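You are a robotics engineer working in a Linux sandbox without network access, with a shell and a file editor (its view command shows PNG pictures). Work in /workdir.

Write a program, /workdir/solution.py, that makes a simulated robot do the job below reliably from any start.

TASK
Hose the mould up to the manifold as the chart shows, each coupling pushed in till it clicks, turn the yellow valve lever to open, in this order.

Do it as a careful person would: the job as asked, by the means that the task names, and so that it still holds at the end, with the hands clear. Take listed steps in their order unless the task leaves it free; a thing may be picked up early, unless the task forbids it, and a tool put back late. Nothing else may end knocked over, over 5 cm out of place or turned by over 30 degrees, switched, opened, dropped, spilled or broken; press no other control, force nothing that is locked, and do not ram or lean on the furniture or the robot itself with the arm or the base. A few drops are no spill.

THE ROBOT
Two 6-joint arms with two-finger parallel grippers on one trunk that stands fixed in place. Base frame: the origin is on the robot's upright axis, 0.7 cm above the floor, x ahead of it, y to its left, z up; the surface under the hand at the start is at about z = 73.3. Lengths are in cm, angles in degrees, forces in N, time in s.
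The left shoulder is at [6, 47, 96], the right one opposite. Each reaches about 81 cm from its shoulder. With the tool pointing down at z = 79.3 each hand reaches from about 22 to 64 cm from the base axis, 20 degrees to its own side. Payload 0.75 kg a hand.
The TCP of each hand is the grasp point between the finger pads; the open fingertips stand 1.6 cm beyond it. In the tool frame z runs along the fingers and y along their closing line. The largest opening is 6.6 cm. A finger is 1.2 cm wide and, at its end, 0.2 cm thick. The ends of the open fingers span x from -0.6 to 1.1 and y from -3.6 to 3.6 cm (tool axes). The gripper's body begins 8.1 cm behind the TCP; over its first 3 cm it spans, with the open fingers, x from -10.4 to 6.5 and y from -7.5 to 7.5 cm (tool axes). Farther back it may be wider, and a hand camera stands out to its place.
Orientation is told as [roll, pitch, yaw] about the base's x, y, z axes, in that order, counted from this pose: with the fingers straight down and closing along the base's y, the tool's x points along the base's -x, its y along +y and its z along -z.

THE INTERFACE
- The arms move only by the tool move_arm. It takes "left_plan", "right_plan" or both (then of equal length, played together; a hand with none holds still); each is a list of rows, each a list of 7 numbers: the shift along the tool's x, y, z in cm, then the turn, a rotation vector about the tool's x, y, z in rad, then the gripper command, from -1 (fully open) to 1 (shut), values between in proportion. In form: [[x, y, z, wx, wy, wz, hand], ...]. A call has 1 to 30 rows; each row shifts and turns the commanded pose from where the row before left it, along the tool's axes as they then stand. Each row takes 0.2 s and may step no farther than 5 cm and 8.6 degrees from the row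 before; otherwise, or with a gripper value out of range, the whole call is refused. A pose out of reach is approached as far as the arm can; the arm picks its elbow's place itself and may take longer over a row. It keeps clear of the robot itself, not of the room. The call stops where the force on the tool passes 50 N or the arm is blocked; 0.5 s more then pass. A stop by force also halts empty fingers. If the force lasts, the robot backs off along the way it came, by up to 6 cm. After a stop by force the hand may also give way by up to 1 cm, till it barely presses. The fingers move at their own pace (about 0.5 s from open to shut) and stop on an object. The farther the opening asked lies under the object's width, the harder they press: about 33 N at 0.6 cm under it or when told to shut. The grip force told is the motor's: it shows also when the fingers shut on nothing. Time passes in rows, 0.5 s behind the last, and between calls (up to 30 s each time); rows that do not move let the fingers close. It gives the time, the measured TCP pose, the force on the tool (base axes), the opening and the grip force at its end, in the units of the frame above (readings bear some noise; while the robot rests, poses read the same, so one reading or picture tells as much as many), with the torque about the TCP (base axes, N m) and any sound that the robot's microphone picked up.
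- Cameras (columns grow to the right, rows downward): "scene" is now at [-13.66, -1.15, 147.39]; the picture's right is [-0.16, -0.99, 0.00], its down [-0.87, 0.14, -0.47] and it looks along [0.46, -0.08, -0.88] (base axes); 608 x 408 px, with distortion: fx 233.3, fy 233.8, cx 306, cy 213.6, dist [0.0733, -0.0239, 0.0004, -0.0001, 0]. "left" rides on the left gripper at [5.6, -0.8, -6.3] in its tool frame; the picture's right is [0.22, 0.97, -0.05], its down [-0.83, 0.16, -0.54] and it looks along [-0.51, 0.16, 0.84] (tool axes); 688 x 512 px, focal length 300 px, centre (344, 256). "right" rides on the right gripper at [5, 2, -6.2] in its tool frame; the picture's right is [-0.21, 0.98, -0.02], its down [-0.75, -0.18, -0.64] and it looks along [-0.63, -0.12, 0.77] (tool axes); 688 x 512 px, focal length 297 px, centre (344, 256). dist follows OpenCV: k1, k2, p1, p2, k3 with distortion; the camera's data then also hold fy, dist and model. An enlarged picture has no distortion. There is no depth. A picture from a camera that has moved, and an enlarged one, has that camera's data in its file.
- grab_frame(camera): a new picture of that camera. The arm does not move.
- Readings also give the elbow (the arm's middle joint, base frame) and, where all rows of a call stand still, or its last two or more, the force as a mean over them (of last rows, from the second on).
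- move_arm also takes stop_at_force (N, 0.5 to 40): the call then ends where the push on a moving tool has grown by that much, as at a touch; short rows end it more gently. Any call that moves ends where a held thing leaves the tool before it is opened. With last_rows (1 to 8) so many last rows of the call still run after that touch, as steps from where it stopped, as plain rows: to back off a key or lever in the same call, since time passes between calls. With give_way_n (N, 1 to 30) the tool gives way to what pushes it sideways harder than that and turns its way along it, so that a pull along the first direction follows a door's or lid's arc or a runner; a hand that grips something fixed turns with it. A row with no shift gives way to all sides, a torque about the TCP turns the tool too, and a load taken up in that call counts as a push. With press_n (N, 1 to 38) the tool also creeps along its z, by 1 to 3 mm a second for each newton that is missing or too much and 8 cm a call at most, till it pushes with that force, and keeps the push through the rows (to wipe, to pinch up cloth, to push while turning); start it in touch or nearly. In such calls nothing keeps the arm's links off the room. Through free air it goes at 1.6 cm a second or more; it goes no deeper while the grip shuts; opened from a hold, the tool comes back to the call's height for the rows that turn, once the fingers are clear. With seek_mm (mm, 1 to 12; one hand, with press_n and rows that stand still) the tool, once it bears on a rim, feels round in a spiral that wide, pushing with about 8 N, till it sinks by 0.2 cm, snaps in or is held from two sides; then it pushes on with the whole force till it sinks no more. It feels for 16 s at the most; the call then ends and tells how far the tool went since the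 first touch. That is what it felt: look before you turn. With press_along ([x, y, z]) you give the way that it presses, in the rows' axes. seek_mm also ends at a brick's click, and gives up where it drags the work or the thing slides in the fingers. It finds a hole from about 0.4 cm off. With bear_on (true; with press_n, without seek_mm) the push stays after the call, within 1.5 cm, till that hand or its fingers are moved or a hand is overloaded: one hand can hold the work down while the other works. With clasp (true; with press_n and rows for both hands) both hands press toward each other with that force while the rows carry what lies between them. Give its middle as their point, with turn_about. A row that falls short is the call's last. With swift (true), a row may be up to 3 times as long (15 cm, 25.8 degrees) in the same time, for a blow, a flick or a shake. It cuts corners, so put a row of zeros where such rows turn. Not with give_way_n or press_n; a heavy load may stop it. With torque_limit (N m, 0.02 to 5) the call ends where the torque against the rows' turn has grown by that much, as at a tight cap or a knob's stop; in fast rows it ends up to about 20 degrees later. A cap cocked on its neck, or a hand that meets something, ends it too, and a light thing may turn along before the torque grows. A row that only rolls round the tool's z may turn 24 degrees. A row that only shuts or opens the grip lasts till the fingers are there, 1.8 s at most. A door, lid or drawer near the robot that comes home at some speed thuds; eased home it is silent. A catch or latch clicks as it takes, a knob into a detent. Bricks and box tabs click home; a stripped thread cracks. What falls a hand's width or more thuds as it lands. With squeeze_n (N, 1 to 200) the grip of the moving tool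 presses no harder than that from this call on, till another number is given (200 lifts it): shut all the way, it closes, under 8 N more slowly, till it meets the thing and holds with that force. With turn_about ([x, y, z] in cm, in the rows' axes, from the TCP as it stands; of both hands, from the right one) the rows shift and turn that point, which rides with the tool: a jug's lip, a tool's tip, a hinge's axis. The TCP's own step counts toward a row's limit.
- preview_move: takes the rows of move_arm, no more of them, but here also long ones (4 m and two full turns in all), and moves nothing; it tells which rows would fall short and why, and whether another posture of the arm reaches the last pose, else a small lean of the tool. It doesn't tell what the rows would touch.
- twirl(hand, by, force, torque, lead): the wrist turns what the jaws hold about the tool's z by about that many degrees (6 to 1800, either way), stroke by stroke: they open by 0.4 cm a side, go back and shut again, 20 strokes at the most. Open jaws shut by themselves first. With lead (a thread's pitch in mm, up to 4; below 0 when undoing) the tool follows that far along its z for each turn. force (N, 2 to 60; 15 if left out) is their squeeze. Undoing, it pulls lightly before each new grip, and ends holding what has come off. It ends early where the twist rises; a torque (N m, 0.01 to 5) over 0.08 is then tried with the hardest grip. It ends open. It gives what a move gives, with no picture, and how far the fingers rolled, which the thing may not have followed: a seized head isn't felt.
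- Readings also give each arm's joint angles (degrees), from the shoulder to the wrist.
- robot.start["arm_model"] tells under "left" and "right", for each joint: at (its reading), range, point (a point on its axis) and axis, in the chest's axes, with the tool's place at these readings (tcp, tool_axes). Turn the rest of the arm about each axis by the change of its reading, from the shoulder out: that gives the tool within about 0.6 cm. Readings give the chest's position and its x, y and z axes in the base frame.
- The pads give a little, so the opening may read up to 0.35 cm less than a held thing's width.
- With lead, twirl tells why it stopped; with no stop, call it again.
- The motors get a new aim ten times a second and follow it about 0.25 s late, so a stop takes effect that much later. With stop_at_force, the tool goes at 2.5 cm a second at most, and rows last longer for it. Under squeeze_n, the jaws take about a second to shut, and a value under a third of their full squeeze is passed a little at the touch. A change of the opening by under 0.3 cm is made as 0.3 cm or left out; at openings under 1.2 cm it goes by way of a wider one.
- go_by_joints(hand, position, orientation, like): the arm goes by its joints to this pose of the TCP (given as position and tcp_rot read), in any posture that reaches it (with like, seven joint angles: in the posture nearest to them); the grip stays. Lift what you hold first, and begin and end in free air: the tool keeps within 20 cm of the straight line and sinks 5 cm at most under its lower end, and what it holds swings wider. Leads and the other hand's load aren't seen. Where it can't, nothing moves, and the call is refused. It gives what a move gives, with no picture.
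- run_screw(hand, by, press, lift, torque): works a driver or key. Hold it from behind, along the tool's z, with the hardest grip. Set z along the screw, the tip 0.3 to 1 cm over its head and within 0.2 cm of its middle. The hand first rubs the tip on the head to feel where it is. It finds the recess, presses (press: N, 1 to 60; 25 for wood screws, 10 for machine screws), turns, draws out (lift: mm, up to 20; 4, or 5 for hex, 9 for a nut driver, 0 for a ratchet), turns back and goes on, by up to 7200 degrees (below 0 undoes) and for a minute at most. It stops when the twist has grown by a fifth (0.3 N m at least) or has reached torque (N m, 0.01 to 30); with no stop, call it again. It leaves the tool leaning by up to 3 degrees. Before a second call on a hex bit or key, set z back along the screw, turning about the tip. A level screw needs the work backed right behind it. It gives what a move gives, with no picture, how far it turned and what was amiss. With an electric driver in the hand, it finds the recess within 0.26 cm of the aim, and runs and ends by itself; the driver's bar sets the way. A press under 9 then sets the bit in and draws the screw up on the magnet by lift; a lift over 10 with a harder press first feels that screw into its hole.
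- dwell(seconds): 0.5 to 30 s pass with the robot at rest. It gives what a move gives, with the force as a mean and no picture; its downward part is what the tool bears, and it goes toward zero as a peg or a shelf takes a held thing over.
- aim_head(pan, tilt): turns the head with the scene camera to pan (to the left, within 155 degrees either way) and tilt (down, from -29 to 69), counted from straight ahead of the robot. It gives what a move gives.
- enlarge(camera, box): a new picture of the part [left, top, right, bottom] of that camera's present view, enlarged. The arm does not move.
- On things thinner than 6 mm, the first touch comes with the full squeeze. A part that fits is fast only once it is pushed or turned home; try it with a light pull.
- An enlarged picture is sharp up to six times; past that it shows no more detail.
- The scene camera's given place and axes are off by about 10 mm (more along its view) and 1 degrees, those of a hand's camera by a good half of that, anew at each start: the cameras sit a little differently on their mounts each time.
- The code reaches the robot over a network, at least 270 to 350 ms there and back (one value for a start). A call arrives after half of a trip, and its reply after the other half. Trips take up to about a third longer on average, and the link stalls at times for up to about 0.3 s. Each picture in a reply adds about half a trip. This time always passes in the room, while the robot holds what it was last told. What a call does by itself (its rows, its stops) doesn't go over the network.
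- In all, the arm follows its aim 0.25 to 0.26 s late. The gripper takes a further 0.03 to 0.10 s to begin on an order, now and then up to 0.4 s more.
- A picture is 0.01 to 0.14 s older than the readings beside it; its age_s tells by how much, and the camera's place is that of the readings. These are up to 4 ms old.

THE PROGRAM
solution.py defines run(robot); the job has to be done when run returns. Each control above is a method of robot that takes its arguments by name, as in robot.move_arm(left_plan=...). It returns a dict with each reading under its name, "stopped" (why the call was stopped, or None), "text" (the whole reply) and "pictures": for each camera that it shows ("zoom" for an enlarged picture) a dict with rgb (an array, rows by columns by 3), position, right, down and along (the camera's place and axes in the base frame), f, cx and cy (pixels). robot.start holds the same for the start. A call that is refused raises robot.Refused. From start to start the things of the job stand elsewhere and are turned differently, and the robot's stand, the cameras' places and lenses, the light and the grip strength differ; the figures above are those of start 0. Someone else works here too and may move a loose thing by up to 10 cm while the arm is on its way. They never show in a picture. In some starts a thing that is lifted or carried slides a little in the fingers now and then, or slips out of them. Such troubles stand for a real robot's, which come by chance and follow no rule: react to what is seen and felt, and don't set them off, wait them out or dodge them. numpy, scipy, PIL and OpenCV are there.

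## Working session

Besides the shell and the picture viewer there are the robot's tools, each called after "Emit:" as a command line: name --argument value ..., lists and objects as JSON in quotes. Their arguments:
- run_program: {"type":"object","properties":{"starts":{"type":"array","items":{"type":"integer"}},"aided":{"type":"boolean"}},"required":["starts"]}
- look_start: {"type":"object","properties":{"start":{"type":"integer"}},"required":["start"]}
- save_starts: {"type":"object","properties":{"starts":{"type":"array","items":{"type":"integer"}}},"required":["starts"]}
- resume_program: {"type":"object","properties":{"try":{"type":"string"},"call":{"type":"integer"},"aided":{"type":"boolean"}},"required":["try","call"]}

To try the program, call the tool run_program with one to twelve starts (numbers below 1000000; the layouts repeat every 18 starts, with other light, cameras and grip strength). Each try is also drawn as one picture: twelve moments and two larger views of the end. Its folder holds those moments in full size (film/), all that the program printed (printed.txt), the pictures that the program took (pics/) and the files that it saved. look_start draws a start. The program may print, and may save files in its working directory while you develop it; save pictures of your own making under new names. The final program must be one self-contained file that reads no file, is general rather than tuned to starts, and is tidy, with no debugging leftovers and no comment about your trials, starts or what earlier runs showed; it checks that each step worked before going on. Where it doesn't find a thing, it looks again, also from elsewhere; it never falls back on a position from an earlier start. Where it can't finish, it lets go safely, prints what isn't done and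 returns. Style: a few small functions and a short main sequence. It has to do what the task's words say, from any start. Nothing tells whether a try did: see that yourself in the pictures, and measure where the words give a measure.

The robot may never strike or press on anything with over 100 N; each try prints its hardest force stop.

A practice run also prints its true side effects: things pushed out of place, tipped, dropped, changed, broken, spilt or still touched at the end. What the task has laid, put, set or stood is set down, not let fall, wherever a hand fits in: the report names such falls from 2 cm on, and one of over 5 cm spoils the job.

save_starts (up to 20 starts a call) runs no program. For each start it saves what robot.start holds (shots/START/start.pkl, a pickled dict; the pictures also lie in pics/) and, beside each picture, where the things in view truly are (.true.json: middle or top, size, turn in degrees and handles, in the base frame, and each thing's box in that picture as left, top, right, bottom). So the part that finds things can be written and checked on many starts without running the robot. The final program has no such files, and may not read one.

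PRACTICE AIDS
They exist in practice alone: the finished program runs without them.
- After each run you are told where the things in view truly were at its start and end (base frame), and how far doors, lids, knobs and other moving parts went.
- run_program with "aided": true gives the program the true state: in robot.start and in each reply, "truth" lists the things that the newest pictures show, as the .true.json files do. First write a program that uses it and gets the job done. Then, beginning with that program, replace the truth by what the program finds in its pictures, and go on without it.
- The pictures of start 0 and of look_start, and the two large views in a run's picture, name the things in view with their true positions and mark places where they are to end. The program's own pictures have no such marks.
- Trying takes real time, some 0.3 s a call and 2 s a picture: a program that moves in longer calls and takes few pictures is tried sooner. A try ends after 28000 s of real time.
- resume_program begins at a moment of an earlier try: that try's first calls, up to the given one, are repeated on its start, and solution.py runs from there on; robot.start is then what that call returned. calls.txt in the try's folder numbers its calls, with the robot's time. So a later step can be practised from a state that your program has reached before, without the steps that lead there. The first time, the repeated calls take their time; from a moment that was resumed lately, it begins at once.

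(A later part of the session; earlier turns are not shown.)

Emit:
run_program --starts '[636,637,638,639,640,641,642,643,644,645,646,647]'

```text
start 636: the program ran to its end; ended at 462 s after 250 calls; force stops 0; side effects: none; picture: runs/098_start636/film.png
truly, at the start (base frame, cm): black hose middle [29.9, 19.1, 74.6]; black coupling middle [38.7, 20.2, 74.9], turned -120.0 degrees; black coupling middle [41.0, 14.5, 74.9], turned -91.0 degrees; red hose middle [27.2, -6.5, 74.5]; red coupling middle [38.3, 6.2, 74.9], turned -76.0 degrees; red coupling middle [38.6, -18.6, 74.9], turned -100.0 degrees; blue hose middle [25.0, -28.3, 74.5]; blue coupling middle [36.1, -24.7, 74.9], turned -121.0 degrees; blue coupling middle [32.2, -41.5, 74.9], turned -131.0 degrees; yellow valve lever middle [51.8, 10.1, 84.0], turned to 0.0 degrees (shut 0.0, open 90.0); steel mould middle [62.2, -11.5, 79.3], turned -19.0 degrees
truly, at the end (base frame, cm): black hose middle [56.2, -29.6, 78.0]; black coupling middle [56.7, -19.0, 79.6], turned -19.0 degrees; black coupling middle [62.0, -20.8, 79.6], turned -18.0 degrees; red hose middle [33.5, -0.2, 75.9]; red coupling middle [47.4, 12.0, 79.6], turned -90.0 degrees; red coupling middle [38.4, -18.3, 74.9], turned -123.0 degrees; blue hose middle [42.3, -9.1, 78.3]; blue coupling middle [47.4, 5.5, 79.6], turned -87.0 degrees; blue coupling middle [51.4, -17.2, 79.6], turned -19.0 degrees; yellow valve lever middle [51.8, 10.1, 84.0], turned to 0.0 degrees (shut 0.0, open 90.0)
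truly, parts that move: yellow valve lever turns from 0 (shut) to 90 (open) degrees: 0 at the start, 0 to 0 on the way, 0 at the end
Port 4: the red hose is too short for the way the mould stands.
Stopped: the valve has to stay shut while a port is empty. Not done: port 4, the valve.

start 637: the program ran to its end; ended at 890 s after 480 calls; force stops 0; side effects: none; picture: runs/098_start637/film.png
truly, at the start (base frame, cm): black hose middle [46.6, 13.4, 74.1]; black coupling middle [57.2, 16.5, 74.4], turned -103.0 degrees; black coupling middle [56.6, 7.3, 74.4], turned -97.0 degrees; red hose middle [27.1, -22.9, 74.0]; red coupling middle [32.0, -7.8, 74.4], turned -62.0 degrees; red coupling middle [42.3, -27.3, 74.4], turned -62.0 degrees; blue hose middle [25.0, -36.4, 74.2]; blue coupling middle [27.0, -23.3, 74.5], turned -43.0 degrees; blue coupling middle [39.2, -36.0, 74.4], turned -61.0 degrees; yellow valve lever middle [51.7, 0.0, 83.5], turned to 0.0 degrees (shut 0.0, open 90.0)
truly, at the end (base frame, cm): black hose middle [50.9, -33.5, 77.6]; black coupling middle [59.3, -28.5, 79.1], turned -51.0 degrees; black coupling middle [56.0, -24.0, 79.1], turned 127.0 degrees; red hose middle [50.1, -17.4, 79.8]; red coupling middle [47.4, 1.8, 79.2], turned -86.0 degrees; red coupling middle [62.8, -32.8, 79.1], turned -54.0 degrees; blue hose middle [40.7, -15.4, 77.4]; blue coupling middle [47.5, -4.6, 79.1], turned -87.0 degrees; blue coupling middle [52.5, -19.6, 79.1], turned -52.0 degrees; yellow valve lever middle [56.3, -4.3, 83.5], turned to 90.0 degrees (shut 0.0, open 90.0); red tape gun middle [37.7, 73.6, 76.4], turned 6.0 degrees
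truly, parts that move: yellow valve lever turns from 0 (shut) to 90 (open) degrees: 0 at the start, 0 to 90 on the way, 90 at the end
Port 3: the black coupling is not where it was seen.
Port 3: the black coupling is not where it was seen.

start 638: the program ran to its end; ended at 964 s after 556 calls; force stops 0; side effects: none; picture: runs/098_start638/film.png
truly, at the start (base frame, cm): black hose middle [31.4, 29.0, 73.9]; black coupling middle [41.8, 36.4, 74.2], turned -74.0 degrees; black coupling middle [41.4, 22.6, 74.2], turned -96.0 degrees; red hose middle [28.5, -4.4, 73.8]; red coupling middle [35.8, 9.4, 74.2], turned -75.0 degrees; red coupling middle [41.9, -9.1, 74.2], turned -54.0 degrees; blue hose middle [36.2, -35.0, 73.8]; blue coupling middle [42.6, -24.7, 74.2], turned -74.0 degrees; blue coupling middle [50.0, -39.4, 74.2], turned -82.0 degrees; yellow valve lever middle [52.5, 13.2, 83.3], turned to 0.0 degrees (shut 0.0, open 90.0); steel mould middle [59.8, -13.0, 78.6], turned -145.0 degrees
truly, at the end (base frame, cm): black hose middle [47.8, 1.9, 76.8]; black coupling middle [56.9, -4.1, 78.9], turned -144.0 degrees; black coupling middle [52.3, -7.4, 78.9], turned -143.0 degrees; red hose middle [37.7, 4.6, 76.0]; red coupling middle [48.0, 14.6, 78.9], turned -84.0 degrees; red coupling middle [47.8, -10.7, 78.8], turned -141.0 degrees; blue hose middle [37.3, -3.4, 75.4]; blue coupling middle [48.8, 8.2, 78.9], turned -83.0 degrees; blue coupling middle [40.3, -21.5, 74.2], turned -155.0 degrees; yellow valve lever middle [52.5, 13.2, 83.3], turned to 0.0 degrees (shut 0.0, open 90.0)
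truly, parts that move: yellow valve lever turns from 0 (shut) to 90 (open) degrees: 0 at the start, 0 to 0 on the way, 0 at the end
Port 1: no hand can get at it.
Port 3: the coupling did not click in port 3.
Port 2: the coupling did not click in port 2.
Port 2: the coupling did not click in port 2.
Port 2: the coupling did not click in port 2.
Port 2: the coupling did not click in port 2.
Port 2: the coupling did not click in port 2.
Port 2: the coupling did not click in port 2.
Port 4: the coupling did not click in port 4.
Stopped: the valve has to stay shut while a port is empty. Not done: port 1, the valve.

start 639: the program ran to its end; ended at 583 s after 330 calls; force stops 0; side effects: none; picture: runs/098_start639/film.png
truly, at the start (base frame, cm): black hose middle [37.5, 15.8, 75.5]; black coupling middle [47.1, 19.7, 75.5], turned -94.0 degrees; black coupling middle [48.7, 12.1, 75.5], turned -88.0 degrees; red hose middle [27.2, 3.5, 75.1]; red coupling middle [43.3, 9.0, 75.5], turned -107.0 degrees; red coupling middle [30.8, -12.4, 75.5], turned -125.0 degrees; blue hose middle [34.0, -24.1, 75.1]; blue coupling middle [48.2, -21.5, 75.5], turned -113.0 degrees; blue coupling middle [35.8, -39.2, 75.5], turned -147.0 degrees; yellow valve lever middle [55.1, 0.8, 84.5], turned to 0.0 degrees (shut 0.0, open 90.0); steel mould middle [64.5, -23.1, 79.9], turned -80.0 degrees
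truly, at the end (base frame, cm): black hose middle [45.8, -26.4, 78.2]; black coupling middle [55.3, -21.9, 80.2], turned -80.0 degrees; black coupling middle [56.3, -27.4, 80.1], turned -79.0 degrees; red hose middle [47.1, -15.3, 80.2]; red coupling middle [51.0, 3.2, 80.2], turned -95.0 degrees; red coupling middle [57.2, -32.9, 80.2], turned -82.0 degrees; blue hose middle [42.2, -11.3, 77.9]; blue coupling middle [54.4, -16.4, 80.2], turned 100.0 degrees; blue coupling middle [50.2, -3.2, 80.1], turned -95.0 degrees; yellow valve lever middle [59.0, -4.1, 84.5], turned to 90.0 degrees (shut 0.0, open 90.0)
truly, parts that move: yellow valve lever turns from 0 (shut) to 90 (open) degrees: 0 at the start, 0 to 90 on the way, 90 at the end

start 640: the program ran to its end; ended at 520 s after 284 calls; force stops 0; side effects: none; picture: runs/098_start640/film.png
truly, at the start (base frame, cm): black hose middle [28.1, 9.7, 74.7]; black coupling middle [36.5, 21.1, 74.8], turned -58.0 degrees; black coupling middle [38.6, 0.6, 74.8], turned -107.0 degrees; red hose middle [33.1, -2.4, 74.4]; red coupling middle [41.8, 12.1, 74.8], turned -85.0 degrees; red coupling middle [44.0, -19.6, 74.8], turned -123.0 degrees; blue hose middle [36.6, -48.9, 74.4]; blue coupling middle [38.2, -35.4, 74.8], turned -36.0 degrees; blue coupling middle [49.9, -47.3, 74.8], turned -54.0 degrees; yellow valve lever middle [51.2, 5.5, 83.9], turned to 0.0 degrees (shut 0.0, open 90.0)
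truly, at the end (base frame, cm): black hose middle [51.8, -31.8, 78.0]; black coupling middle [56.4, -22.1, 79.5], turned -41.0 degrees; black coupling middle [60.7, -25.8, 79.5], turned -40.0 degrees; red hose middle [33.6, -5.4, 75.7]; red coupling middle [46.9, 7.3, 79.4], turned -88.0 degrees; red coupling middle [37.5, -25.4, 74.8], turned -144.0 degrees; blue hose middle [41.0, -12.0, 78.2]; blue coupling middle [47.0, 0.8, 79.5], turned -87.0 degrees; blue coupling middle [52.1, -18.5, 79.5], turned -41.0 degrees; yellow valve lever middle [51.2, 5.5, 83.9], turned to 0.0 degrees (shut 0.0, open 90.0); red tape gun middle [37.2, 79.1, 76.8], turned 6.0 degrees
truly, parts that move: yellow valve lever turns from 0 (shut) to 90 (open) degrees: 0 at the start, 0 to 0 on the way, 0 at the end
Port 4: the red hose is too short for the way the mould stands.
Stopped: the valve has to stay shut while a port is empty. Not done: port 4, the valve.

start 641: the program ran to its end; ended at 557 s after 305 calls; force stops 0; side effects: none; picture: runs/098_start641/film.png
truly, at the start (base frame, cm): black hose middle [30.3, 22.8, 73.9]; black coupling middle [39.8, 18.4, 74.2], turned -144.0 degrees; black coupling middle [35.8, 12.9, 74.2], turned -127.0 degrees; red hose middle [29.0, 0.2, 73.8]; red coupling middle [40.1, 3.8, 74.2], turned -133.0 degrees; red coupling middle [39.3, -9.5, 74.2], turned -85.0 degrees; blue hose middle [30.2, -21.9, 73.9]; blue coupling middle [40.4, -22.3, 74.2], turned -141.0 degrees; blue coupling middle [36.8, -34.4, 74.2], turned -131.0 degrees; yellow valve lever middle [54.2, 12.1, 83.3], turned to 0.0 degrees (shut 0.0, open 90.0); steel mould middle [59.5, -13.5, 78.6], turned -47.0 degrees
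truly, at the end (base frame, cm): black hose middle [45.6, -26.6, 77.4]; black coupling middle [51.1, -17.5, 78.9], turned -47.0 degrees; black coupling middle [55.0, -21.5, 78.9], turned -46.0 degrees; red hose middle [38.1, 1.1, 75.8]; red coupling middle [49.8, 14.0, 78.9], turned -90.0 degrees; red coupling middle [42.6, -18.9, 78.3], turned -144.0 degrees; blue hose middle [39.9, -4.7, 77.4]; blue coupling middle [47.3, -13.4, 78.9], turned 134.0 degrees; blue coupling middle [50.0, 7.5, 78.9], turned 91.0 degrees; yellow valve lever middle [54.2, 12.1, 83.3], turned to 0.0 degrees (shut 0.0, open 90.0)
truly, parts that move: yellow valve lever turns from 0 (shut) to 90 (open) degrees: 0 at the start, 0 to 0 on the way, 0 at the end
Port 4: the red hose is too short for the way the mould stands.
Stopped: the valve has to stay shut while a port is empty. Not done: port 4, the valve.

start 642: the program ran to its end; ended at 706 s after 383 calls; force stops 0; side effects: none; picture: runs/098_start642/film.png
truly, at the start (base frame, cm): black hose middle [41.9, 17.7, 75.4]; black coupling middle [50.4, 20.2, 75.8], turned -105.0 degrees; black coupling middle [53.4, 17.6, 75.8], turned -71.0 degrees; red hose middle [27.3, -9.8, 75.4]; red coupling middle [39.1, 3.0, 75.8], turned -81.0 degrees; red coupling middle [37.6, -22.5, 75.8], turned -97.0 degrees; blue hose middle [31.5, -22.9, 75.7]; blue coupling middle [41.5, -15.9, 75.8], turned -89.0 degrees; blue coupling middle [42.7, -26.4, 75.8], turned -73.0 degrees; yellow valve lever middle [54.0, 3.2, 84.8], turned to 0.0 degrees (shut 0.0, open 90.0); steel mould middle [56.9, -23.5, 80.2], turned -115.0 degrees
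truly, at the end (base frame, cm): black hose middle [39.5, -15.7, 78.9]; black coupling middle [50.1, -17.3, 80.5], turned -115.0 degrees; black coupling middle [47.6, -22.4, 80.4], turned -114.0 degrees; red hose middle [38.3, -9.1, 80.1]; red coupling middle [50.0, 5.6, 80.5], turned -96.0 degrees; red coupling middle [45.3, -27.5, 80.5], turned -114.0 degrees; blue hose middle [41.4, -5.8, 79.1]; blue coupling middle [52.4, -12.2, 80.4], turned -117.0 degrees; blue coupling middle [49.2, -0.7, 80.5], turned -96.0 degrees; yellow valve lever middle [57.9, -1.8, 84.8], turned to 90.0 degrees (shut 0.0, open 90.0)
truly, parts that move: yellow valve lever turns from 0 (shut) to 90 (open) degrees: 0 at the start, 0 to 90 on the way, 90 at the end

start 643: the program ran to its end; ended at 684 s after 368 calls; force stops 0; side effects: none; picture: runs/098_start643/film.png
truly, at the start (base frame, cm): black hose middle [30.4, 10.6, 74.3]; black coupling middle [40.0, 17.4, 74.7], turned -77.0 degrees; black coupling middle [41.3, 7.5, 74.7], turned -80.0 degrees; red hose middle [25.5, -14.1, 74.3]; red coupling middle [37.4, -7.0, 74.7], turned -114.0 degrees; red coupling middle [35.8, -26.7, 74.7], turned -100.0 degrees; blue hose middle [25.1, -39.5, 74.3]; blue coupling middle [38.6, -36.4, 74.7], turned -102.0 degrees; blue coupling middle [32.4, -45.8, 74.7], turned -81.0 degrees; yellow valve lever middle [50.2, -0.1, 83.7], turned to 0.0 degrees (shut 0.0, open 90.0); steel mould middle [51.8, -23.7, 79.1], turned -63.0 degrees
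truly, at the end (base frame, cm): black hose middle [34.8, -32.4, 77.8]; black coupling middle [42.7, -25.2, 79.3], turned -65.0 degrees; black coupling middle [45.2, -30.2, 79.3], turned -63.0 degrees; red hose middle [40.6, -17.7, 80.1]; red coupling middle [45.9, 1.9, 79.4], turned -89.0 degrees; red coupling middle [47.7, -35.1, 79.4], turned -64.0 degrees; blue hose middle [33.1, -13.3, 79.2]; blue coupling middle [40.2, -20.2, 79.4], turned 117.0 degrees; blue coupling middle [45.8, -4.5, 79.4], turned -90.0 degrees; yellow valve lever middle [54.6, -4.6, 83.7], turned to 90.0 degrees (shut 0.0, open 90.0); red tape gun middle [39.5, 74.1, 76.7], turned 4.0 degrees
truly, parts that move: yellow valve lever turns from 0 (shut) to 90 (open) degrees: 0 at the start, 0 to 90 on the way, 90 at the end

start 644: the program ran to its end; ended at 660 s after 361 calls; force stops 0; side effects: none; picture: runs/098_start644/film.png
truly, at the start (base frame, cm): black hose middle [24.5, 26.9, 74.4]; black coupling middle [37.3, 24.9, 74.7], turned -118.0 degrees; black coupling middle [28.0, 16.5, 74.7], turned -127.0 degrees; red hose middle [29.8, 0.3, 74.3]; red coupling middle [38.8, 15.5, 74.7], turned -61.0 degrees; red coupling middle [41.5, -6.0, 74.7], turned -57.0 degrees; blue hose middle [28.1, -35.2, 74.4]; blue coupling middle [38.8, -34.7, 74.7], turned -129.0 degrees; blue coupling middle [36.7, -44.7, 74.7], turned -109.0 degrees; yellow valve lever middle [49.3, 8.0, 83.8], turned to 0.0 degrees (shut 0.0, open 90.0); steel mould middle [55.0, -17.0, 79.1], turned -103.0 degrees
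truly, at the end (base frame, cm): black hose middle [36.5, -12.8, 77.3]; black coupling middle [47.0, -12.3, 79.4], turned -104.0 degrees; black coupling middle [45.8, -17.8, 79.4], turned -103.0 degrees; red hose middle [35.7, -5.7, 78.4]; red coupling middle [45.1, 10.1, 79.4], turned -92.0 degrees; red coupling middle [44.4, -23.2, 79.4], turned -103.0 degrees; blue hose middle [36.2, -1.6, 76.9]; blue coupling middle [44.9, 3.7, 79.4], turned -92.0 degrees; blue coupling middle [48.3, -6.9, 79.4], turned -102.0 degrees; yellow valve lever middle [53.7, 3.4, 83.8], turned to 89.8 degrees (shut 0.0, open 90.0)
truly, parts that move: yellow valve lever turns from 0 (shut) to 90 (open) degrees: 0 at the start, 0 to 89.8 on the way, 89.8 at the end

start 645: the program ran to its end; ended at 499 s after 280 calls; force stops 0; side effects: none; picture: runs/098_start645/film.png
truly, at the start (base frame, cm): black hose middle [38.3, 29.2, 73.7]; black coupling middle [45.1, 39.0, 74.1], turned -57.0 degrees; black coupling middle [49.3, 30.0, 74.1], turned -56.0 degrees; red hose middle [26.0, 6.7, 73.7]; red coupling middle [39.0, 14.1, 74.1], turned -109.0 degrees; red coupling middle [35.3, -4.7, 74.1], turned -91.0 degrees; blue hose middle [31.1, -24.7, 73.7]; blue coupling middle [35.1, -12.3, 74.1], turned -58.0 degrees; blue coupling middle [45.8, -28.0, 74.1], turned -78.0 degrees; yellow valve lever middle [52.7, 14.9, 83.2], turned to 0.0 degrees (shut 0.0, open 90.0); steel mould middle [60.9, -9.7, 78.5], turned -32.0 degrees
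truly, at the end (base frame, cm): black hose middle [50.7, -25.9, 77.3]; black coupling middle [53.8, -15.6, 78.8], turned -33.0 degrees; black coupling middle [58.5, -18.7, 78.8], turned -32.0 degrees; red hose middle [35.4, 6.4, 75.1]; red coupling middle [48.5, 17.1, 78.8], turned -94.0 degrees; red coupling middle [42.9, -9.9, 74.2], turned -121.0 degrees; blue hose middle [41.6, -3.2, 76.0]; blue coupling middle [48.0, 10.7, 78.8], turned -94.0 degrees; blue coupling middle [49.1, -12.7, 78.7], turned -32.0 degrees; yellow valve lever middle [52.7, 14.9, 83.2], turned to 0.0 degrees (shut 0.0, open 90.0)
truly, parts that move: yellow valve lever turns from 0 (shut) to 90 (open) degrees: 0 at the start, 0 to 0 on the way, 0 at the end
Port 4: the red hose is too short for the way the mould stands.
Stopped: the valve has to stay shut while a port is empty. Not done: port 4, the valve.

start 646: the program ran to its end; ended at 660 s after 352 calls; force stops 0; side effects: none; picture: runs/098_start646/film.png
truly, at the start (base frame, cm): black hose middle [27.8, 9.9, 75.0]; black coupling middle [38.1, 16.3, 75.3], turned -79.0 degrees; black coupling middle [37.9, 7.2, 75.3], turned -74.0 degrees; red hose middle [31.1, -14.2, 74.9]; red coupling middle [39.3, -0.7, 75.3], turned -75.0 degrees; red coupling middle [44.9, -22.0, 75.3], turned -75.0 degrees; blue hose middle [31.3, -39.3, 75.0]; blue coupling middle [36.0, -27.6, 75.3], turned -53.0 degrees; blue coupling middle [40.9, -35.3, 75.3], turned -26.0 degrees; yellow valve lever middle [49.9, 4.7, 84.4], turned to 0.0 degrees (shut 0.0, open 90.0); steel mould middle [58.3, -20.1, 79.7], turned -105.0 degrees
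truly, at the end (base frame, cm): black hose middle [39.9, -15.0, 78.3]; black coupling middle [50.5, -15.0, 80.0], turned -106.0 degrees; black coupling middle [49.0, -20.5, 80.0], turned -105.0 degrees; red hose middle [37.0, -9.3, 78.6]; red coupling middle [45.5, 6.2, 80.0], turned -85.0 degrees; red coupling middle [47.6, -25.9, 80.0], turned -105.0 degrees; blue hose middle [38.9, -6.2, 77.5]; blue coupling middle [46.0, -0.2, 80.0], turned -85.0 degrees; blue coupling middle [52.0, -9.7, 80.0], turned -104.0 degrees; yellow valve lever middle [54.8, 0.6, 84.4], turned to 90.0 degrees (shut 0.0, open 90.0); red tape gun middle [31.5, 77.3, 77.3], turned 10.0 degrees
truly, parts that move: yellow valve lever turns from 0 (shut) to 90 (open) degrees: 0 at the start, 0 to 90 on the way, 90 at the end

start 647: the program ran to its end; ended at 706 s after 372 calls; force stops 0; side effects: none; picture: runs/098_start647/film.png
truly, at the start (base frame, cm): black hose middle [25.0, 21.0, 75.0]; black coupling middle [36.0, 21.2, 75.3], turned -112.0 degrees; black coupling middle [34.1, 17.1, 75.3], turned -84.0 degrees; red hose middle [34.0, -13.9, 74.9]; red coupling middle [39.5, 2.5, 75.3], turned -56.0 degrees; red coupling middle [47.9, -19.2, 75.3], turned -56.0 degrees; blue hose middle [33.1, -40.1, 75.0]; blue coupling middle [41.1, -32.3, 75.3], turned -78.0 degrees; blue coupling middle [44.3, -38.5, 75.3], turned -50.0 degrees; yellow valve lever middle [50.5, 8.9, 84.4], turned to 0.0 degrees (shut 0.0, open 90.0)
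truly, at the end (base frame, cm): black hose middle [44.3, -5.0, 77.4]; black coupling middle [54.8, -6.5, 80.0], turned -119.0 degrees; black coupling middle [52.1, -11.5, 80.0], turned -116.0 degrees; red hose middle [37.8, -1.1, 77.8]; red coupling middle [46.4, 11.2, 80.0], turned -96.0 degrees; red coupling middle [49.6, -16.5, 80.0], turned -118.0 degrees; blue hose middle [42.0, 0.7, 77.9]; blue coupling middle [45.7, 4.9, 80.0], turned -95.0 degrees; blue coupling middle [57.3, -1.7, 80.0], turned -115.0 degrees; yellow valve lever middle [54.5, 4.0, 84.4], turned to 90.0 degrees (shut 0.0, open 90.0)
truly, parts that move: yellow valve lever turns from 0 (shut) to 90 (open) degrees: 0 at the start, 0 to 90 on the way, 90 at the end
```

Emit:
run_program --starts '[648,649,650,651,652,653,654,655,656,657,658,659]'

```text
start 648: the program ran to its end; ended at 762 s after 411 calls; force stops 0; side effects: none; picture: runs/099_start648/film.png
truly, at the start (base frame, cm): black hose middle [26.9, 6.4, 73.8]; black coupling middle [27.6, 19.1, 74.2], turned -31.0 degrees; black coupling middle [40.2, 8.0, 74.2], turned -59.0 degrees; red hose middle [38.8, -11.0, 73.8]; red coupling middle [49.1, -1.0, 74.2], turned -100.0 degrees; red coupling middle [51.2, -21.7, 74.2], turned -89.0 degrees; blue hose middle [31.8, -35.4, 73.8]; blue coupling middle [41.2, -28.0, 74.2], turned -95.0 degrees; blue coupling middle [43.6, -43.6, 74.2], turned -99.0 degrees; yellow valve lever middle [54.1, 10.2, 83.3], turned to 0.0 degrees (shut 0.0, open 90.0)
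truly, at the end (base frame, cm): black hose middle [45.7, -22.6, 77.0]; black coupling middle [53.8, -15.8, 78.9], turned -66.0 degrees; black coupling middle [56.1, -21.0, 78.9], turned -66.0 degrees; red hose middle [48.6, -8.6, 79.4]; red coupling middle [49.6, 11.6, 78.9], turned -82.0 degrees; red coupling middle [58.4, -26.0, 78.9], turned -67.0 degrees; blue hose middle [40.9, -4.7, 77.4]; blue coupling middle [51.5, -10.7, 78.8], turned 114.0 degrees; blue coupling middle [50.2, 5.3, 78.9], turned 95.0 degrees; yellow valve lever middle [59.0, 6.1, 83.3], turned to 90.0 degrees (shut 0.0, open 90.0)
truly, parts that move: yellow valve lever turns from 0 (shut) to 90 (open) degrees: 0 at the start, 0 to 90 on the way, 90 at the end

start 649: the program ran to its end; ended at 746 s after 409 calls; force stops 0; side effects: none; picture: runs/099_start649/film.png
truly, at the start (base frame, cm): black hose middle [37.2, 20.6, 73.8]; black coupling middle [48.2, 25.3, 74.1], turned -89.0 degrees; black coupling middle [46.9, 16.0, 74.1], turned -84.0 degrees; red hose middle [32.4, -0.3, 73.7]; red coupling middle [44.8, 10.4, 74.1], turned -99.0 degrees; red coupling middle [39.9, -17.9, 74.1], turned -126.0 degrees; blue hose middle [35.3, -17.1, 74.0]; blue coupling middle [43.3, -23.8, 74.1], turned -176.0 degrees; blue coupling middle [33.7, -30.7, 74.1], turned -162.0 degrees; yellow valve lever middle [55.3, 10.6, 83.2], turned to 0.0 degrees (shut 0.0, open 90.0); steel mould middle [60.8, -14.6, 78.5], turned -90.0 degrees
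truly, at the end (base frame, cm): black hose middle [41.8, -14.8, 76.9]; black coupling middle [51.9, -11.8, 78.8], turned -90.0 degrees; black coupling middle [52.0, -17.5, 78.8], turned -89.0 degrees; red hose middle [43.4, -5.6, 78.2]; red coupling middle [50.9, 12.3, 78.8], turned -86.0 degrees; red coupling middle [52.1, -23.0, 78.8], turned -90.0 degrees; blue hose middle [41.0, -0.5, 76.7]; blue coupling middle [51.2, 6.0, 78.8], turned -88.0 degrees; blue coupling middle [51.9, -6.3, 78.8], turned -88.0 degrees; yellow valve lever middle [60.0, 6.3, 83.2], turned to 90.0 degrees (shut 0.0, open 90.0)
truly, parts that move: yellow valve lever turns from 0 (shut) to 90 (open) degrees: 0 at the start, 0 to 90 on the way, 90 at the end

start 650: the program ran to its end; ended at 600 s after 329 calls; force stops 0; side effects: none; picture: runs/099_start650/film.png
truly, at the start (base frame, cm): black hose middle [36.6, 12.3, 75.1]; black coupling middle [43.2, 22.6, 75.4], turned -58.0 degrees; black coupling middle [48.4, 11.4, 75.4], turned -66.0 degrees; red hose middle [25.0, -6.8, 75.0]; red coupling middle [39.3, 5.1, 75.4], turned -82.0 degrees; red coupling middle [31.5, -22.8, 75.4], turned -115.0 degrees; blue hose middle [32.5, -47.1, 75.1]; blue coupling middle [35.8, -35.0, 75.4], turned -51.0 degrees; blue coupling middle [45.3, -45.1, 75.4], turned -48.0 degrees; yellow valve lever middle [53.0, 0.2, 84.5], turned to 0.0 degrees (shut 0.0, open 90.0)
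truly, at the end (base frame, cm): black hose middle [40.2, -23.2, 78.2]; black coupling middle [50.7, -21.9, 80.1], turned -99.0 degrees; black coupling middle [49.8, -27.4, 80.1], turned -98.0 degrees; red hose middle [40.6, -14.7, 79.4]; red coupling middle [48.7, 2.3, 80.1], turned -93.0 degrees; red coupling middle [48.9, -32.9, 80.1], turned -99.0 degrees; blue hose middle [39.6, -10.3, 77.8]; blue coupling middle [48.4, -4.0, 80.1], turned -93.0 degrees; blue coupling middle [51.6, -16.4, 80.1], turned -99.0 degrees; yellow valve lever middle [57.2, -4.5, 84.5], turned to 90.0 degrees (shut 0.0, open 90.0); red tape gun middle [45.2, 74.7, 77.4], turned 2.0 degrees
truly, parts that move: yellow valve lever turns from 0 (shut) to 90 (open) degrees: 0 at the start, 0 to 90 on the way, 90 at the end

start 651: the program ran to its end; ended at 824 s after 453 calls; force stops 0; side effects: none; picture: runs/099_start651/film.png
truly, at the start (base frame, cm): black hose middle [28.6, 33.6, 73.7]; black coupling middle [36.5, 26.2, 74.1], turned -157.0 degrees; black coupling middle [31.7, 23.6, 74.1], turned -137.0 degrees; red hose middle [25.4, -1.6, 73.7]; red coupling middle [33.9, 7.5, 74.1], turned -98.0 degrees; red coupling middle [38.6, -4.8, 74.1], turned -53.0 degrees; blue hose middle [26.8, -23.6, 73.7]; blue coupling middle [35.9, -23.3, 74.1], turned -130.0 degrees; blue coupling middle [38.0, -28.5, 74.1], turned -87.0 degrees; yellow valve lever middle [51.6, 15.5, 83.2], turned to 0.0 degrees (shut 0.0, open 90.0); steel mould middle [57.0, -9.2, 78.5], turned -79.0 degrees
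truly, at the end (base frame, cm): black hose middle [38.5, -13.3, 76.6]; black coupling middle [47.8, -8.2, 78.8], turned -79.0 degrees; black coupling middle [48.9, -13.8, 78.8], turned -78.0 degrees; red hose middle [42.1, -1.0, 78.9]; red coupling middle [47.5, 17.8, 78.8], turned -95.0 degrees; red coupling middle [49.9, -19.2, 78.8], turned -80.0 degrees; blue hose middle [36.5, 4.1, 76.7]; blue coupling middle [46.8, 11.5, 78.8], turned -96.0 degrees; blue coupling middle [46.7, -2.8, 78.7], turned -78.0 degrees; yellow valve lever middle [55.6, 10.5, 83.2], turned to 90.0 degrees (shut 0.0, open 90.0)
truly, parts that move: yellow valve lever turns from 0 (shut) to 90 (open) degrees: 0 at the start, 0 to 90 on the way, 90 at the end

start 652: the program ran to its end; ended at 580 s after 327 calls; force stops 0; side effects: none; picture: runs/099_start652/film.png
truly, at the start (base frame, cm): black hose middle [31.4, 11.1, 74.6]; black coupling middle [42.7, 17.0, 74.9], turned -87.0 degrees; black coupling middle [40.2, 2.0, 74.9], turned -110.0 degrees; red hose middle [30.7, -18.3, 74.5]; red coupling middle [41.3, -5.3, 74.9], turned -74.0 degrees; red coupling middle [42.2, -25.7, 74.9], turned -67.0 degrees; blue hose middle [27.8, -25.3, 74.8]; blue coupling middle [40.3, -20.1, 74.9], turned -98.0 degrees; blue coupling middle [35.9, -35.5, 74.9], turned -108.0 degrees; yellow valve lever middle [52.6, 3.2, 84.0], turned to 0.0 degrees (shut 0.0, open 90.0); steel mould middle [56.8, -22.1, 79.3], turned -77.0 degrees
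truly, at the end (base frame, cm): black hose middle [38.4, -26.7, 77.7]; black coupling middle [47.5, -21.4, 79.6], turned -78.0 degrees; black coupling middle [48.9, -26.8, 79.6], turned -76.0 degrees; red hose middle [42.3, -14.5, 80.0]; red coupling middle [48.2, 4.7, 79.6], turned -84.0 degrees; red coupling middle [50.2, -32.3, 79.6], turned -77.0 degrees; blue hose middle [37.2, -10.3, 79.2]; blue coupling middle [46.3, -15.9, 79.6], turned 105.0 degrees; blue coupling middle [48.6, -1.6, 79.6], turned -84.0 degrees; yellow valve lever middle [57.4, -0.8, 84.0], turned to 89.0 degrees (shut 0.0, open 90.0); red tape gun middle [35.1, 76.1, 76.9], turned 9.0 degrees
truly, parts that move: yellow valve lever turns from 0 (shut) to 90 (open) degrees: 0 at the start, 0 to 89 on the way, 89 at the end

start 653: the program ran to its end; ended at 716 s after 399 calls; force stops 0; side effects: none; picture: runs/099_start653/film.png
truly, at the start (base frame, cm): black hose middle [31.5, 29.1, 74.6]; black coupling middle [43.7, 31.3, 74.9], turned -108.0 degrees; black coupling middle [37.5, 18.0, 74.9], turned -125.0 degrees; red hose middle [26.5, -10.9, 74.5]; red coupling middle [34.6, 4.0, 74.9], turned -67.0 degrees; red coupling middle [40.1, -19.9, 74.9], turned -80.0 degrees; blue hose middle [33.4, -27.1, 75.0]; blue coupling middle [43.9, -26.3, 75.0], turned -124.0 degrees; blue coupling middle [43.2, -34.4, 74.9], turned -97.0 degrees; yellow valve lever middle [46.5, 6.8, 84.0], turned to 0.0 degrees (shut 0.0, open 90.0); steel mould middle [62.3, -11.4, 79.3], turned -55.0 degrees
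truly, at the end (base frame, cm): black hose middle [46.7, -22.4, 77.8]; black coupling middle [53.4, -14.2, 79.6], turned -56.0 degrees; black coupling middle [56.7, -18.8, 79.6], turned -55.0 degrees; red hose middle [45.2, -9.6, 80.0]; red coupling middle [42.1, 8.6, 79.6], turned -87.0 degrees; red coupling middle [59.8, -23.3, 79.7], turned -57.0 degrees; blue hose middle [37.2, -7.9, 77.4]; blue coupling middle [50.3, -9.6, 79.6], turned 125.0 degrees; blue coupling middle [42.2, 2.3, 79.6], turned -88.0 degrees; yellow valve lever middle [51.0, 2.4, 84.0], turned to 90.0 degrees (shut 0.0, open 90.0); red tape gun middle [33.8, 80.7, 76.9], turned 5.0 degrees
truly, parts that move: yellow valve lever turns from 0 (shut) to 90 (open) degrees: 0 at the start, 0 to 90 on the way, 90 at the end

start 654: the program ran to its end; ended at 492 s after 274 calls; force stops 0; side effects: none; picture: runs/099_start654/film.png
truly, at the start (base frame, cm): black hose middle [29.9, 18.9, 74.6]; black coupling middle [38.8, 20.2, 74.9], turned -119.0 degrees; black coupling middle [41.0, 14.3, 74.9], turned -92.0 degrees; red hose middle [27.2, -6.5, 74.5]; red coupling middle [38.3, 6.2, 74.9], turned -78.0 degrees; red coupling middle [38.6, -18.6, 74.9], turned -98.0 degrees; blue hose middle [24.9, -28.3, 74.5]; blue coupling middle [36.1, -24.7, 74.9], turned -120.0 degrees; blue coupling middle [32.3, -41.5, 74.9], turned -130.0 degrees; yellow valve lever middle [51.8, 10.0, 84.0], turned to 0.0 degrees (shut 0.0, open 90.0); steel mould middle [62.2, -11.6, 79.3], turned -19.0 degrees
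truly, at the end (base frame, cm): black hose middle [55.8, -29.5, 77.9]; black coupling middle [56.7, -19.0, 79.6], turned -19.0 degrees; black coupling middle [62.0, -20.8, 79.6], turned -18.0 degrees; red hose middle [33.7, 0.2, 75.9]; red coupling middle [47.5, 12.0, 79.6], turned -90.0 degrees; red coupling middle [38.7, -18.0, 74.9], turned -127.0 degrees; blue hose middle [42.3, -9.0, 78.2]; blue coupling middle [47.5, 5.5, 79.6], turned -88.0 degrees; blue coupling middle [51.4, -17.2, 79.6], turned -19.0 degrees; yellow valve lever middle [51.8, 10.0, 84.0], turned to 0.0 degrees (shut 0.0, open 90.0)
truly, parts that move: yellow valve lever turns from 0 (shut) to 90 (open) degrees: 0 at the start, 0 to 0 on the way, 0 at the end
Port 4: the red hose is too short for the way the mould stands.
Stopped: the valve has to stay shut while a port is empty. Not done: port 4, the valve.

start 655: the program ran to its end; ended at 658 s after 354 calls; force stops 0; side effects: none; picture: runs/099_start655/film.png
truly, at the start (base frame, cm): black hose middle [46.7, 13.4, 74.1]; black coupling middle [57.3, 16.5, 74.4], turned -103.0 degrees; black coupling middle [56.7, 7.2, 74.4], turned -97.0 degrees; red hose middle [27.1, -22.9, 74.0]; red coupling middle [32.0, -7.8, 74.4], turned -62.0 degrees; red coupling middle [42.3, -27.3, 74.4], turned -62.0 degrees; blue hose middle [25.0, -36.5, 74.2]; blue coupling middle [27.0, -23.3, 74.5], turned -43.0 degrees; blue coupling middle [39.1, -36.0, 74.4], turned -59.0 degrees; yellow valve lever middle [51.7, 0.0, 83.5], turned to 0.0 degrees (shut 0.0, open 90.0); steel mould middle [64.6, -20.8, 78.8], turned -52.0 degrees
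truly, at the end (base frame, cm): black hose middle [49.5, -32.6, 77.9]; black coupling middle [59.4, -28.5, 79.1], turned 129.0 degrees; black coupling middle [55.9, -24.0, 79.1], turned 127.0 degrees; red hose middle [50.1, -17.4, 79.7]; red coupling middle [47.4, 1.8, 79.2], turned -86.0 degrees; red coupling middle [62.8, -32.8, 79.2], turned -54.0 degrees; blue hose middle [40.6, -15.4, 77.4]; blue coupling middle [47.5, -4.6, 79.1], turned -87.0 degrees; blue coupling middle [52.5, -19.6, 79.1], turned -53.0 degrees; yellow valve lever middle [56.3, -4.3, 83.5], turned to 88.9 degrees (shut 0.0, open 90.0); red tape gun middle [37.7, 73.6, 76.4], turned 6.0 degrees
truly, parts that move: yellow valve lever turns from 0 (shut) to 90 (open) degrees: 0 at the start, 0 to 88.9 on the way, 88.9 at the end

start 656: the program ran to its end; ended at 1064 s after 582 calls; force stops 0; side effects: none; picture: runs/099_start656/film.png
truly, at the start (base frame, cm): black hose middle [31.4, 29.0, 73.9]; black coupling middle [41.9, 36.4, 74.2], turned -75.0 degrees; black coupling middle [41.4, 22.6, 74.2], turned -96.0 degrees; red hose middle [28.6, -4.4, 73.8]; red coupling middle [35.8, 9.4, 74.2], turned -73.0 degrees; red coupling middle [42.1, -9.2, 74.2], turned -57.0 degrees; blue hose middle [36.1, -35.1, 73.8]; blue coupling middle [42.6, -24.6, 74.2], turned -73.0 degrees; blue coupling middle [49.8, -39.4, 74.2], turned -80.0 degrees; yellow valve lever middle [52.5, 13.1, 83.3], turned to 0.0 degrees (shut 0.0, open 90.0); steel mould middle [59.8, -13.0, 78.6], turned -145.0 degrees
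truly, at the end (base frame, cm): black hose middle [47.9, 1.8, 76.8]; black coupling middle [56.9, -4.1, 78.9], turned -144.0 degrees; black coupling middle [52.3, -7.4, 78.9], turned -143.0 degrees; red hose middle [37.8, 4.7, 76.0]; red coupling middle [48.0, 14.6, 78.9], turned -84.0 degrees; red coupling middle [47.8, -10.7, 78.8], turned -143.0 degrees; blue hose middle [35.7, -1.1, 75.3]; blue coupling middle [48.7, 8.2, 78.9], turned -84.0 degrees; blue coupling middle [38.9, -17.5, 74.2], turned -144.0 degrees; yellow valve lever middle [52.5, 13.1, 83.3], turned to 0.0 degrees (shut 0.0, open 90.0)
truly, parts that move: yellow valve lever turns from 0 (shut) to 90 (open) degrees: 0 at the start, 0 to 0 on the way, 0 at the end
Port 1: no hand can get at it.
Port 3: the coupling did not click in port 3.
Port 2: the coupling did not click in port 2.
Port 2: the coupling did not click in port 2.
Port 2: the coupling did not click in port 2.
Port 2: the coupling did not click in port 2.
Port 4: the coupling did not click in port 4.
Port 4: the coupling did not click in port 4.
Port 4: the coupling did not click in port 4.
Port 4: the coupling did not click in port 4.
Stopped: the valve has to stay shut while a port is empty. Not done: port 1, the valve.

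start 657: the program ran to its end; ended at 611 s after 341 calls; force stops 0; side effects: none; picture: runs/099_start657/film.png
truly, at the start (base frame, cm): black hose middle [37.9, 15.9, 75.5]; black coupling middle [47.3, 19.7, 75.5], turned -98.0 degrees; black coupling middle [49.3, 12.3, 75.5], turned -87.0 degrees; red hose middle [27.3, 3.4, 75.1]; red coupling middle [43.4, 8.6, 75.5], turned -110.0 degrees; red coupling middle [31.2, -12.3, 75.5], turned -122.0 degrees; blue hose middle [34.1, -24.1, 75.1]; blue coupling middle [48.2, -21.5, 75.5], turned -114.0 degrees; blue coupling middle [36.1, -39.0, 75.5], turned -144.0 degrees; yellow valve lever middle [55.1, 0.8, 84.5], turned to 0.0 degrees (shut 0.0, open 90.0)
truly, at the end (base frame, cm): black hose middle [45.8, -26.4, 78.0]; black coupling middle [55.3, -21.9, 80.1], turned -81.0 degrees; black coupling middle [56.3, -27.4, 80.1], turned -79.0 degrees; red hose middle [47.1, -15.4, 80.2]; red coupling middle [50.9, 3.2, 80.2], turned -93.0 degrees; red coupling middle [57.3, -32.9, 80.2], turned -82.0 degrees; blue hose middle [42.2, -11.3, 78.0]; blue coupling middle [54.4, -16.4, 80.2], turned 100.0 degrees; blue coupling middle [50.2, -3.2, 80.1], turned -95.0 degrees; yellow valve lever middle [59.0, -3.9, 84.5], turned to 88.1 degrees (shut 0.0, open 90.0)
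truly, parts that move: yellow valve lever turns from 0 (shut) to 90 (open) degrees: 0 at the start, 0 to 88.1 on the way, 88.1 at the end

start 658: the program ran to its end; ended at 416 s after 237 calls; force stops 0; side effects: none; picture: runs/099_start658/film.png
truly, at the start (base frame, cm): black hose middle [28.3, 9.8, 74.8]; black coupling middle [37.0, 20.9, 74.8], turned -60.0 degrees; black coupling middle [38.7, 0.5, 74.8], turned -108.0 degrees; red hose middle [33.1, -2.5, 74.4]; red coupling middle [42.0, 12.1, 74.8], turned -82.0 degrees; red coupling middle [44.0, -19.6, 74.8], turned -123.0 degrees; blue hose middle [36.6, -48.9, 74.4]; blue coupling middle [38.2, -35.4, 74.8], turned -37.0 degrees; blue coupling middle [49.9, -47.4, 74.8], turned -53.0 degrees; yellow valve lever middle [51.2, 5.5, 83.9], turned to 0.0 degrees (shut 0.0, open 90.0); steel mould middle [64.2, -17.2, 79.2], turned -40.0 degrees
truly, at the end (base frame, cm): black hose middle [51.9, -31.9, 78.0]; black coupling middle [56.4, -22.1, 79.5], turned -41.0 degrees; black coupling middle [60.6, -25.8, 79.5], turned -40.0 degrees; red hose middle [34.1, -7.1, 75.8]; red coupling middle [46.8, 7.3, 79.5], turned -88.0 degrees; red coupling middle [35.9, -28.6, 74.8], turned -156.0 degrees; blue hose middle [41.0, -12.0, 78.3]; blue coupling middle [47.1, 0.9, 79.5], turned -88.0 degrees; blue coupling middle [52.1, -18.5, 79.5], turned -41.0 degrees; yellow valve lever middle [51.2, 5.5, 83.9], turned to 0.0 degrees (shut 0.0, open 90.0); red tape gun middle [37.2, 79.1, 76.8], turned 6.0 degrees
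truly, parts that move: yellow valve lever turns from 0 (shut) to 90 (open) degrees: 0 at the start, 0 to 0 on the way, 0 at the end
Port 4: the red hose is too short for the way the mould stands.
Stopped: the valve has to stay shut while a port is empty. Not done: port 4, the valve.

start 659: the program ran to its end; ended at 568 s after 300 calls; force stops 0; side effects: none; picture: runs/099_start659/film.png
truly, at the start (base frame, cm): black hose middle [30.4, 22.7, 73.9]; black coupling middle [39.9, 18.4, 74.2], turned -143.0 degrees; black coupling middle [35.8, 12.8, 74.2], turned -127.0 degrees; red hose middle [29.0, 0.2, 73.8]; red coupling middle [40.1, 3.8, 74.2], turned -133.0 degrees; red coupling middle [39.3, -9.5, 74.2], turned -85.0 degrees; blue hose middle [30.2, -21.8, 73.9]; blue coupling middle [40.2, -22.3, 74.2], turned -143.0 degrees; blue coupling middle [36.8, -34.4, 74.2], turned -131.0 degrees; yellow valve lever middle [54.2, 12.1, 83.3], turned to 0.0 degrees (shut 0.0, open 90.0); steel mould middle [59.5, -13.5, 78.6], turned -47.0 degrees
truly, at the end (base frame, cm): black hose middle [45.5, -26.5, 77.3]; black coupling middle [51.1, -17.4, 78.9], turned -47.0 degrees; black coupling middle [54.9, -21.6, 78.9], turned -46.0 degrees; red hose middle [37.4, 2.0, 75.6]; red coupling middle [49.8, 14.0, 78.9], turned -90.0 degrees; red coupling middle [40.8, -18.3, 78.0], turned -149.0 degrees; blue hose middle [40.0, -4.8, 77.2]; blue coupling middle [47.2, -13.4, 78.9], turned 134.0 degrees; blue coupling middle [50.0, 7.5, 78.9], turned 91.0 degrees; yellow valve lever middle [54.2, 12.1, 83.3], turned to 0.0 degrees (shut 0.0, open 90.0)
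truly, parts that move: yellow valve lever turns from 0 (shut) to 90 (open) degrees: 0 at the start, 0 to 0 on the way, 0 at the end
Port 4: the red hose is too short for the way the mould stands.
Stopped: the valve has to stay shut while a port is empty. Not done: port 4, the valve.
```

```bash
cd /workdir && cmp solution.py tmp/final_v9.py && echo same; ls runs | tail -2
```

```text
same
099_start658
099_start659
```

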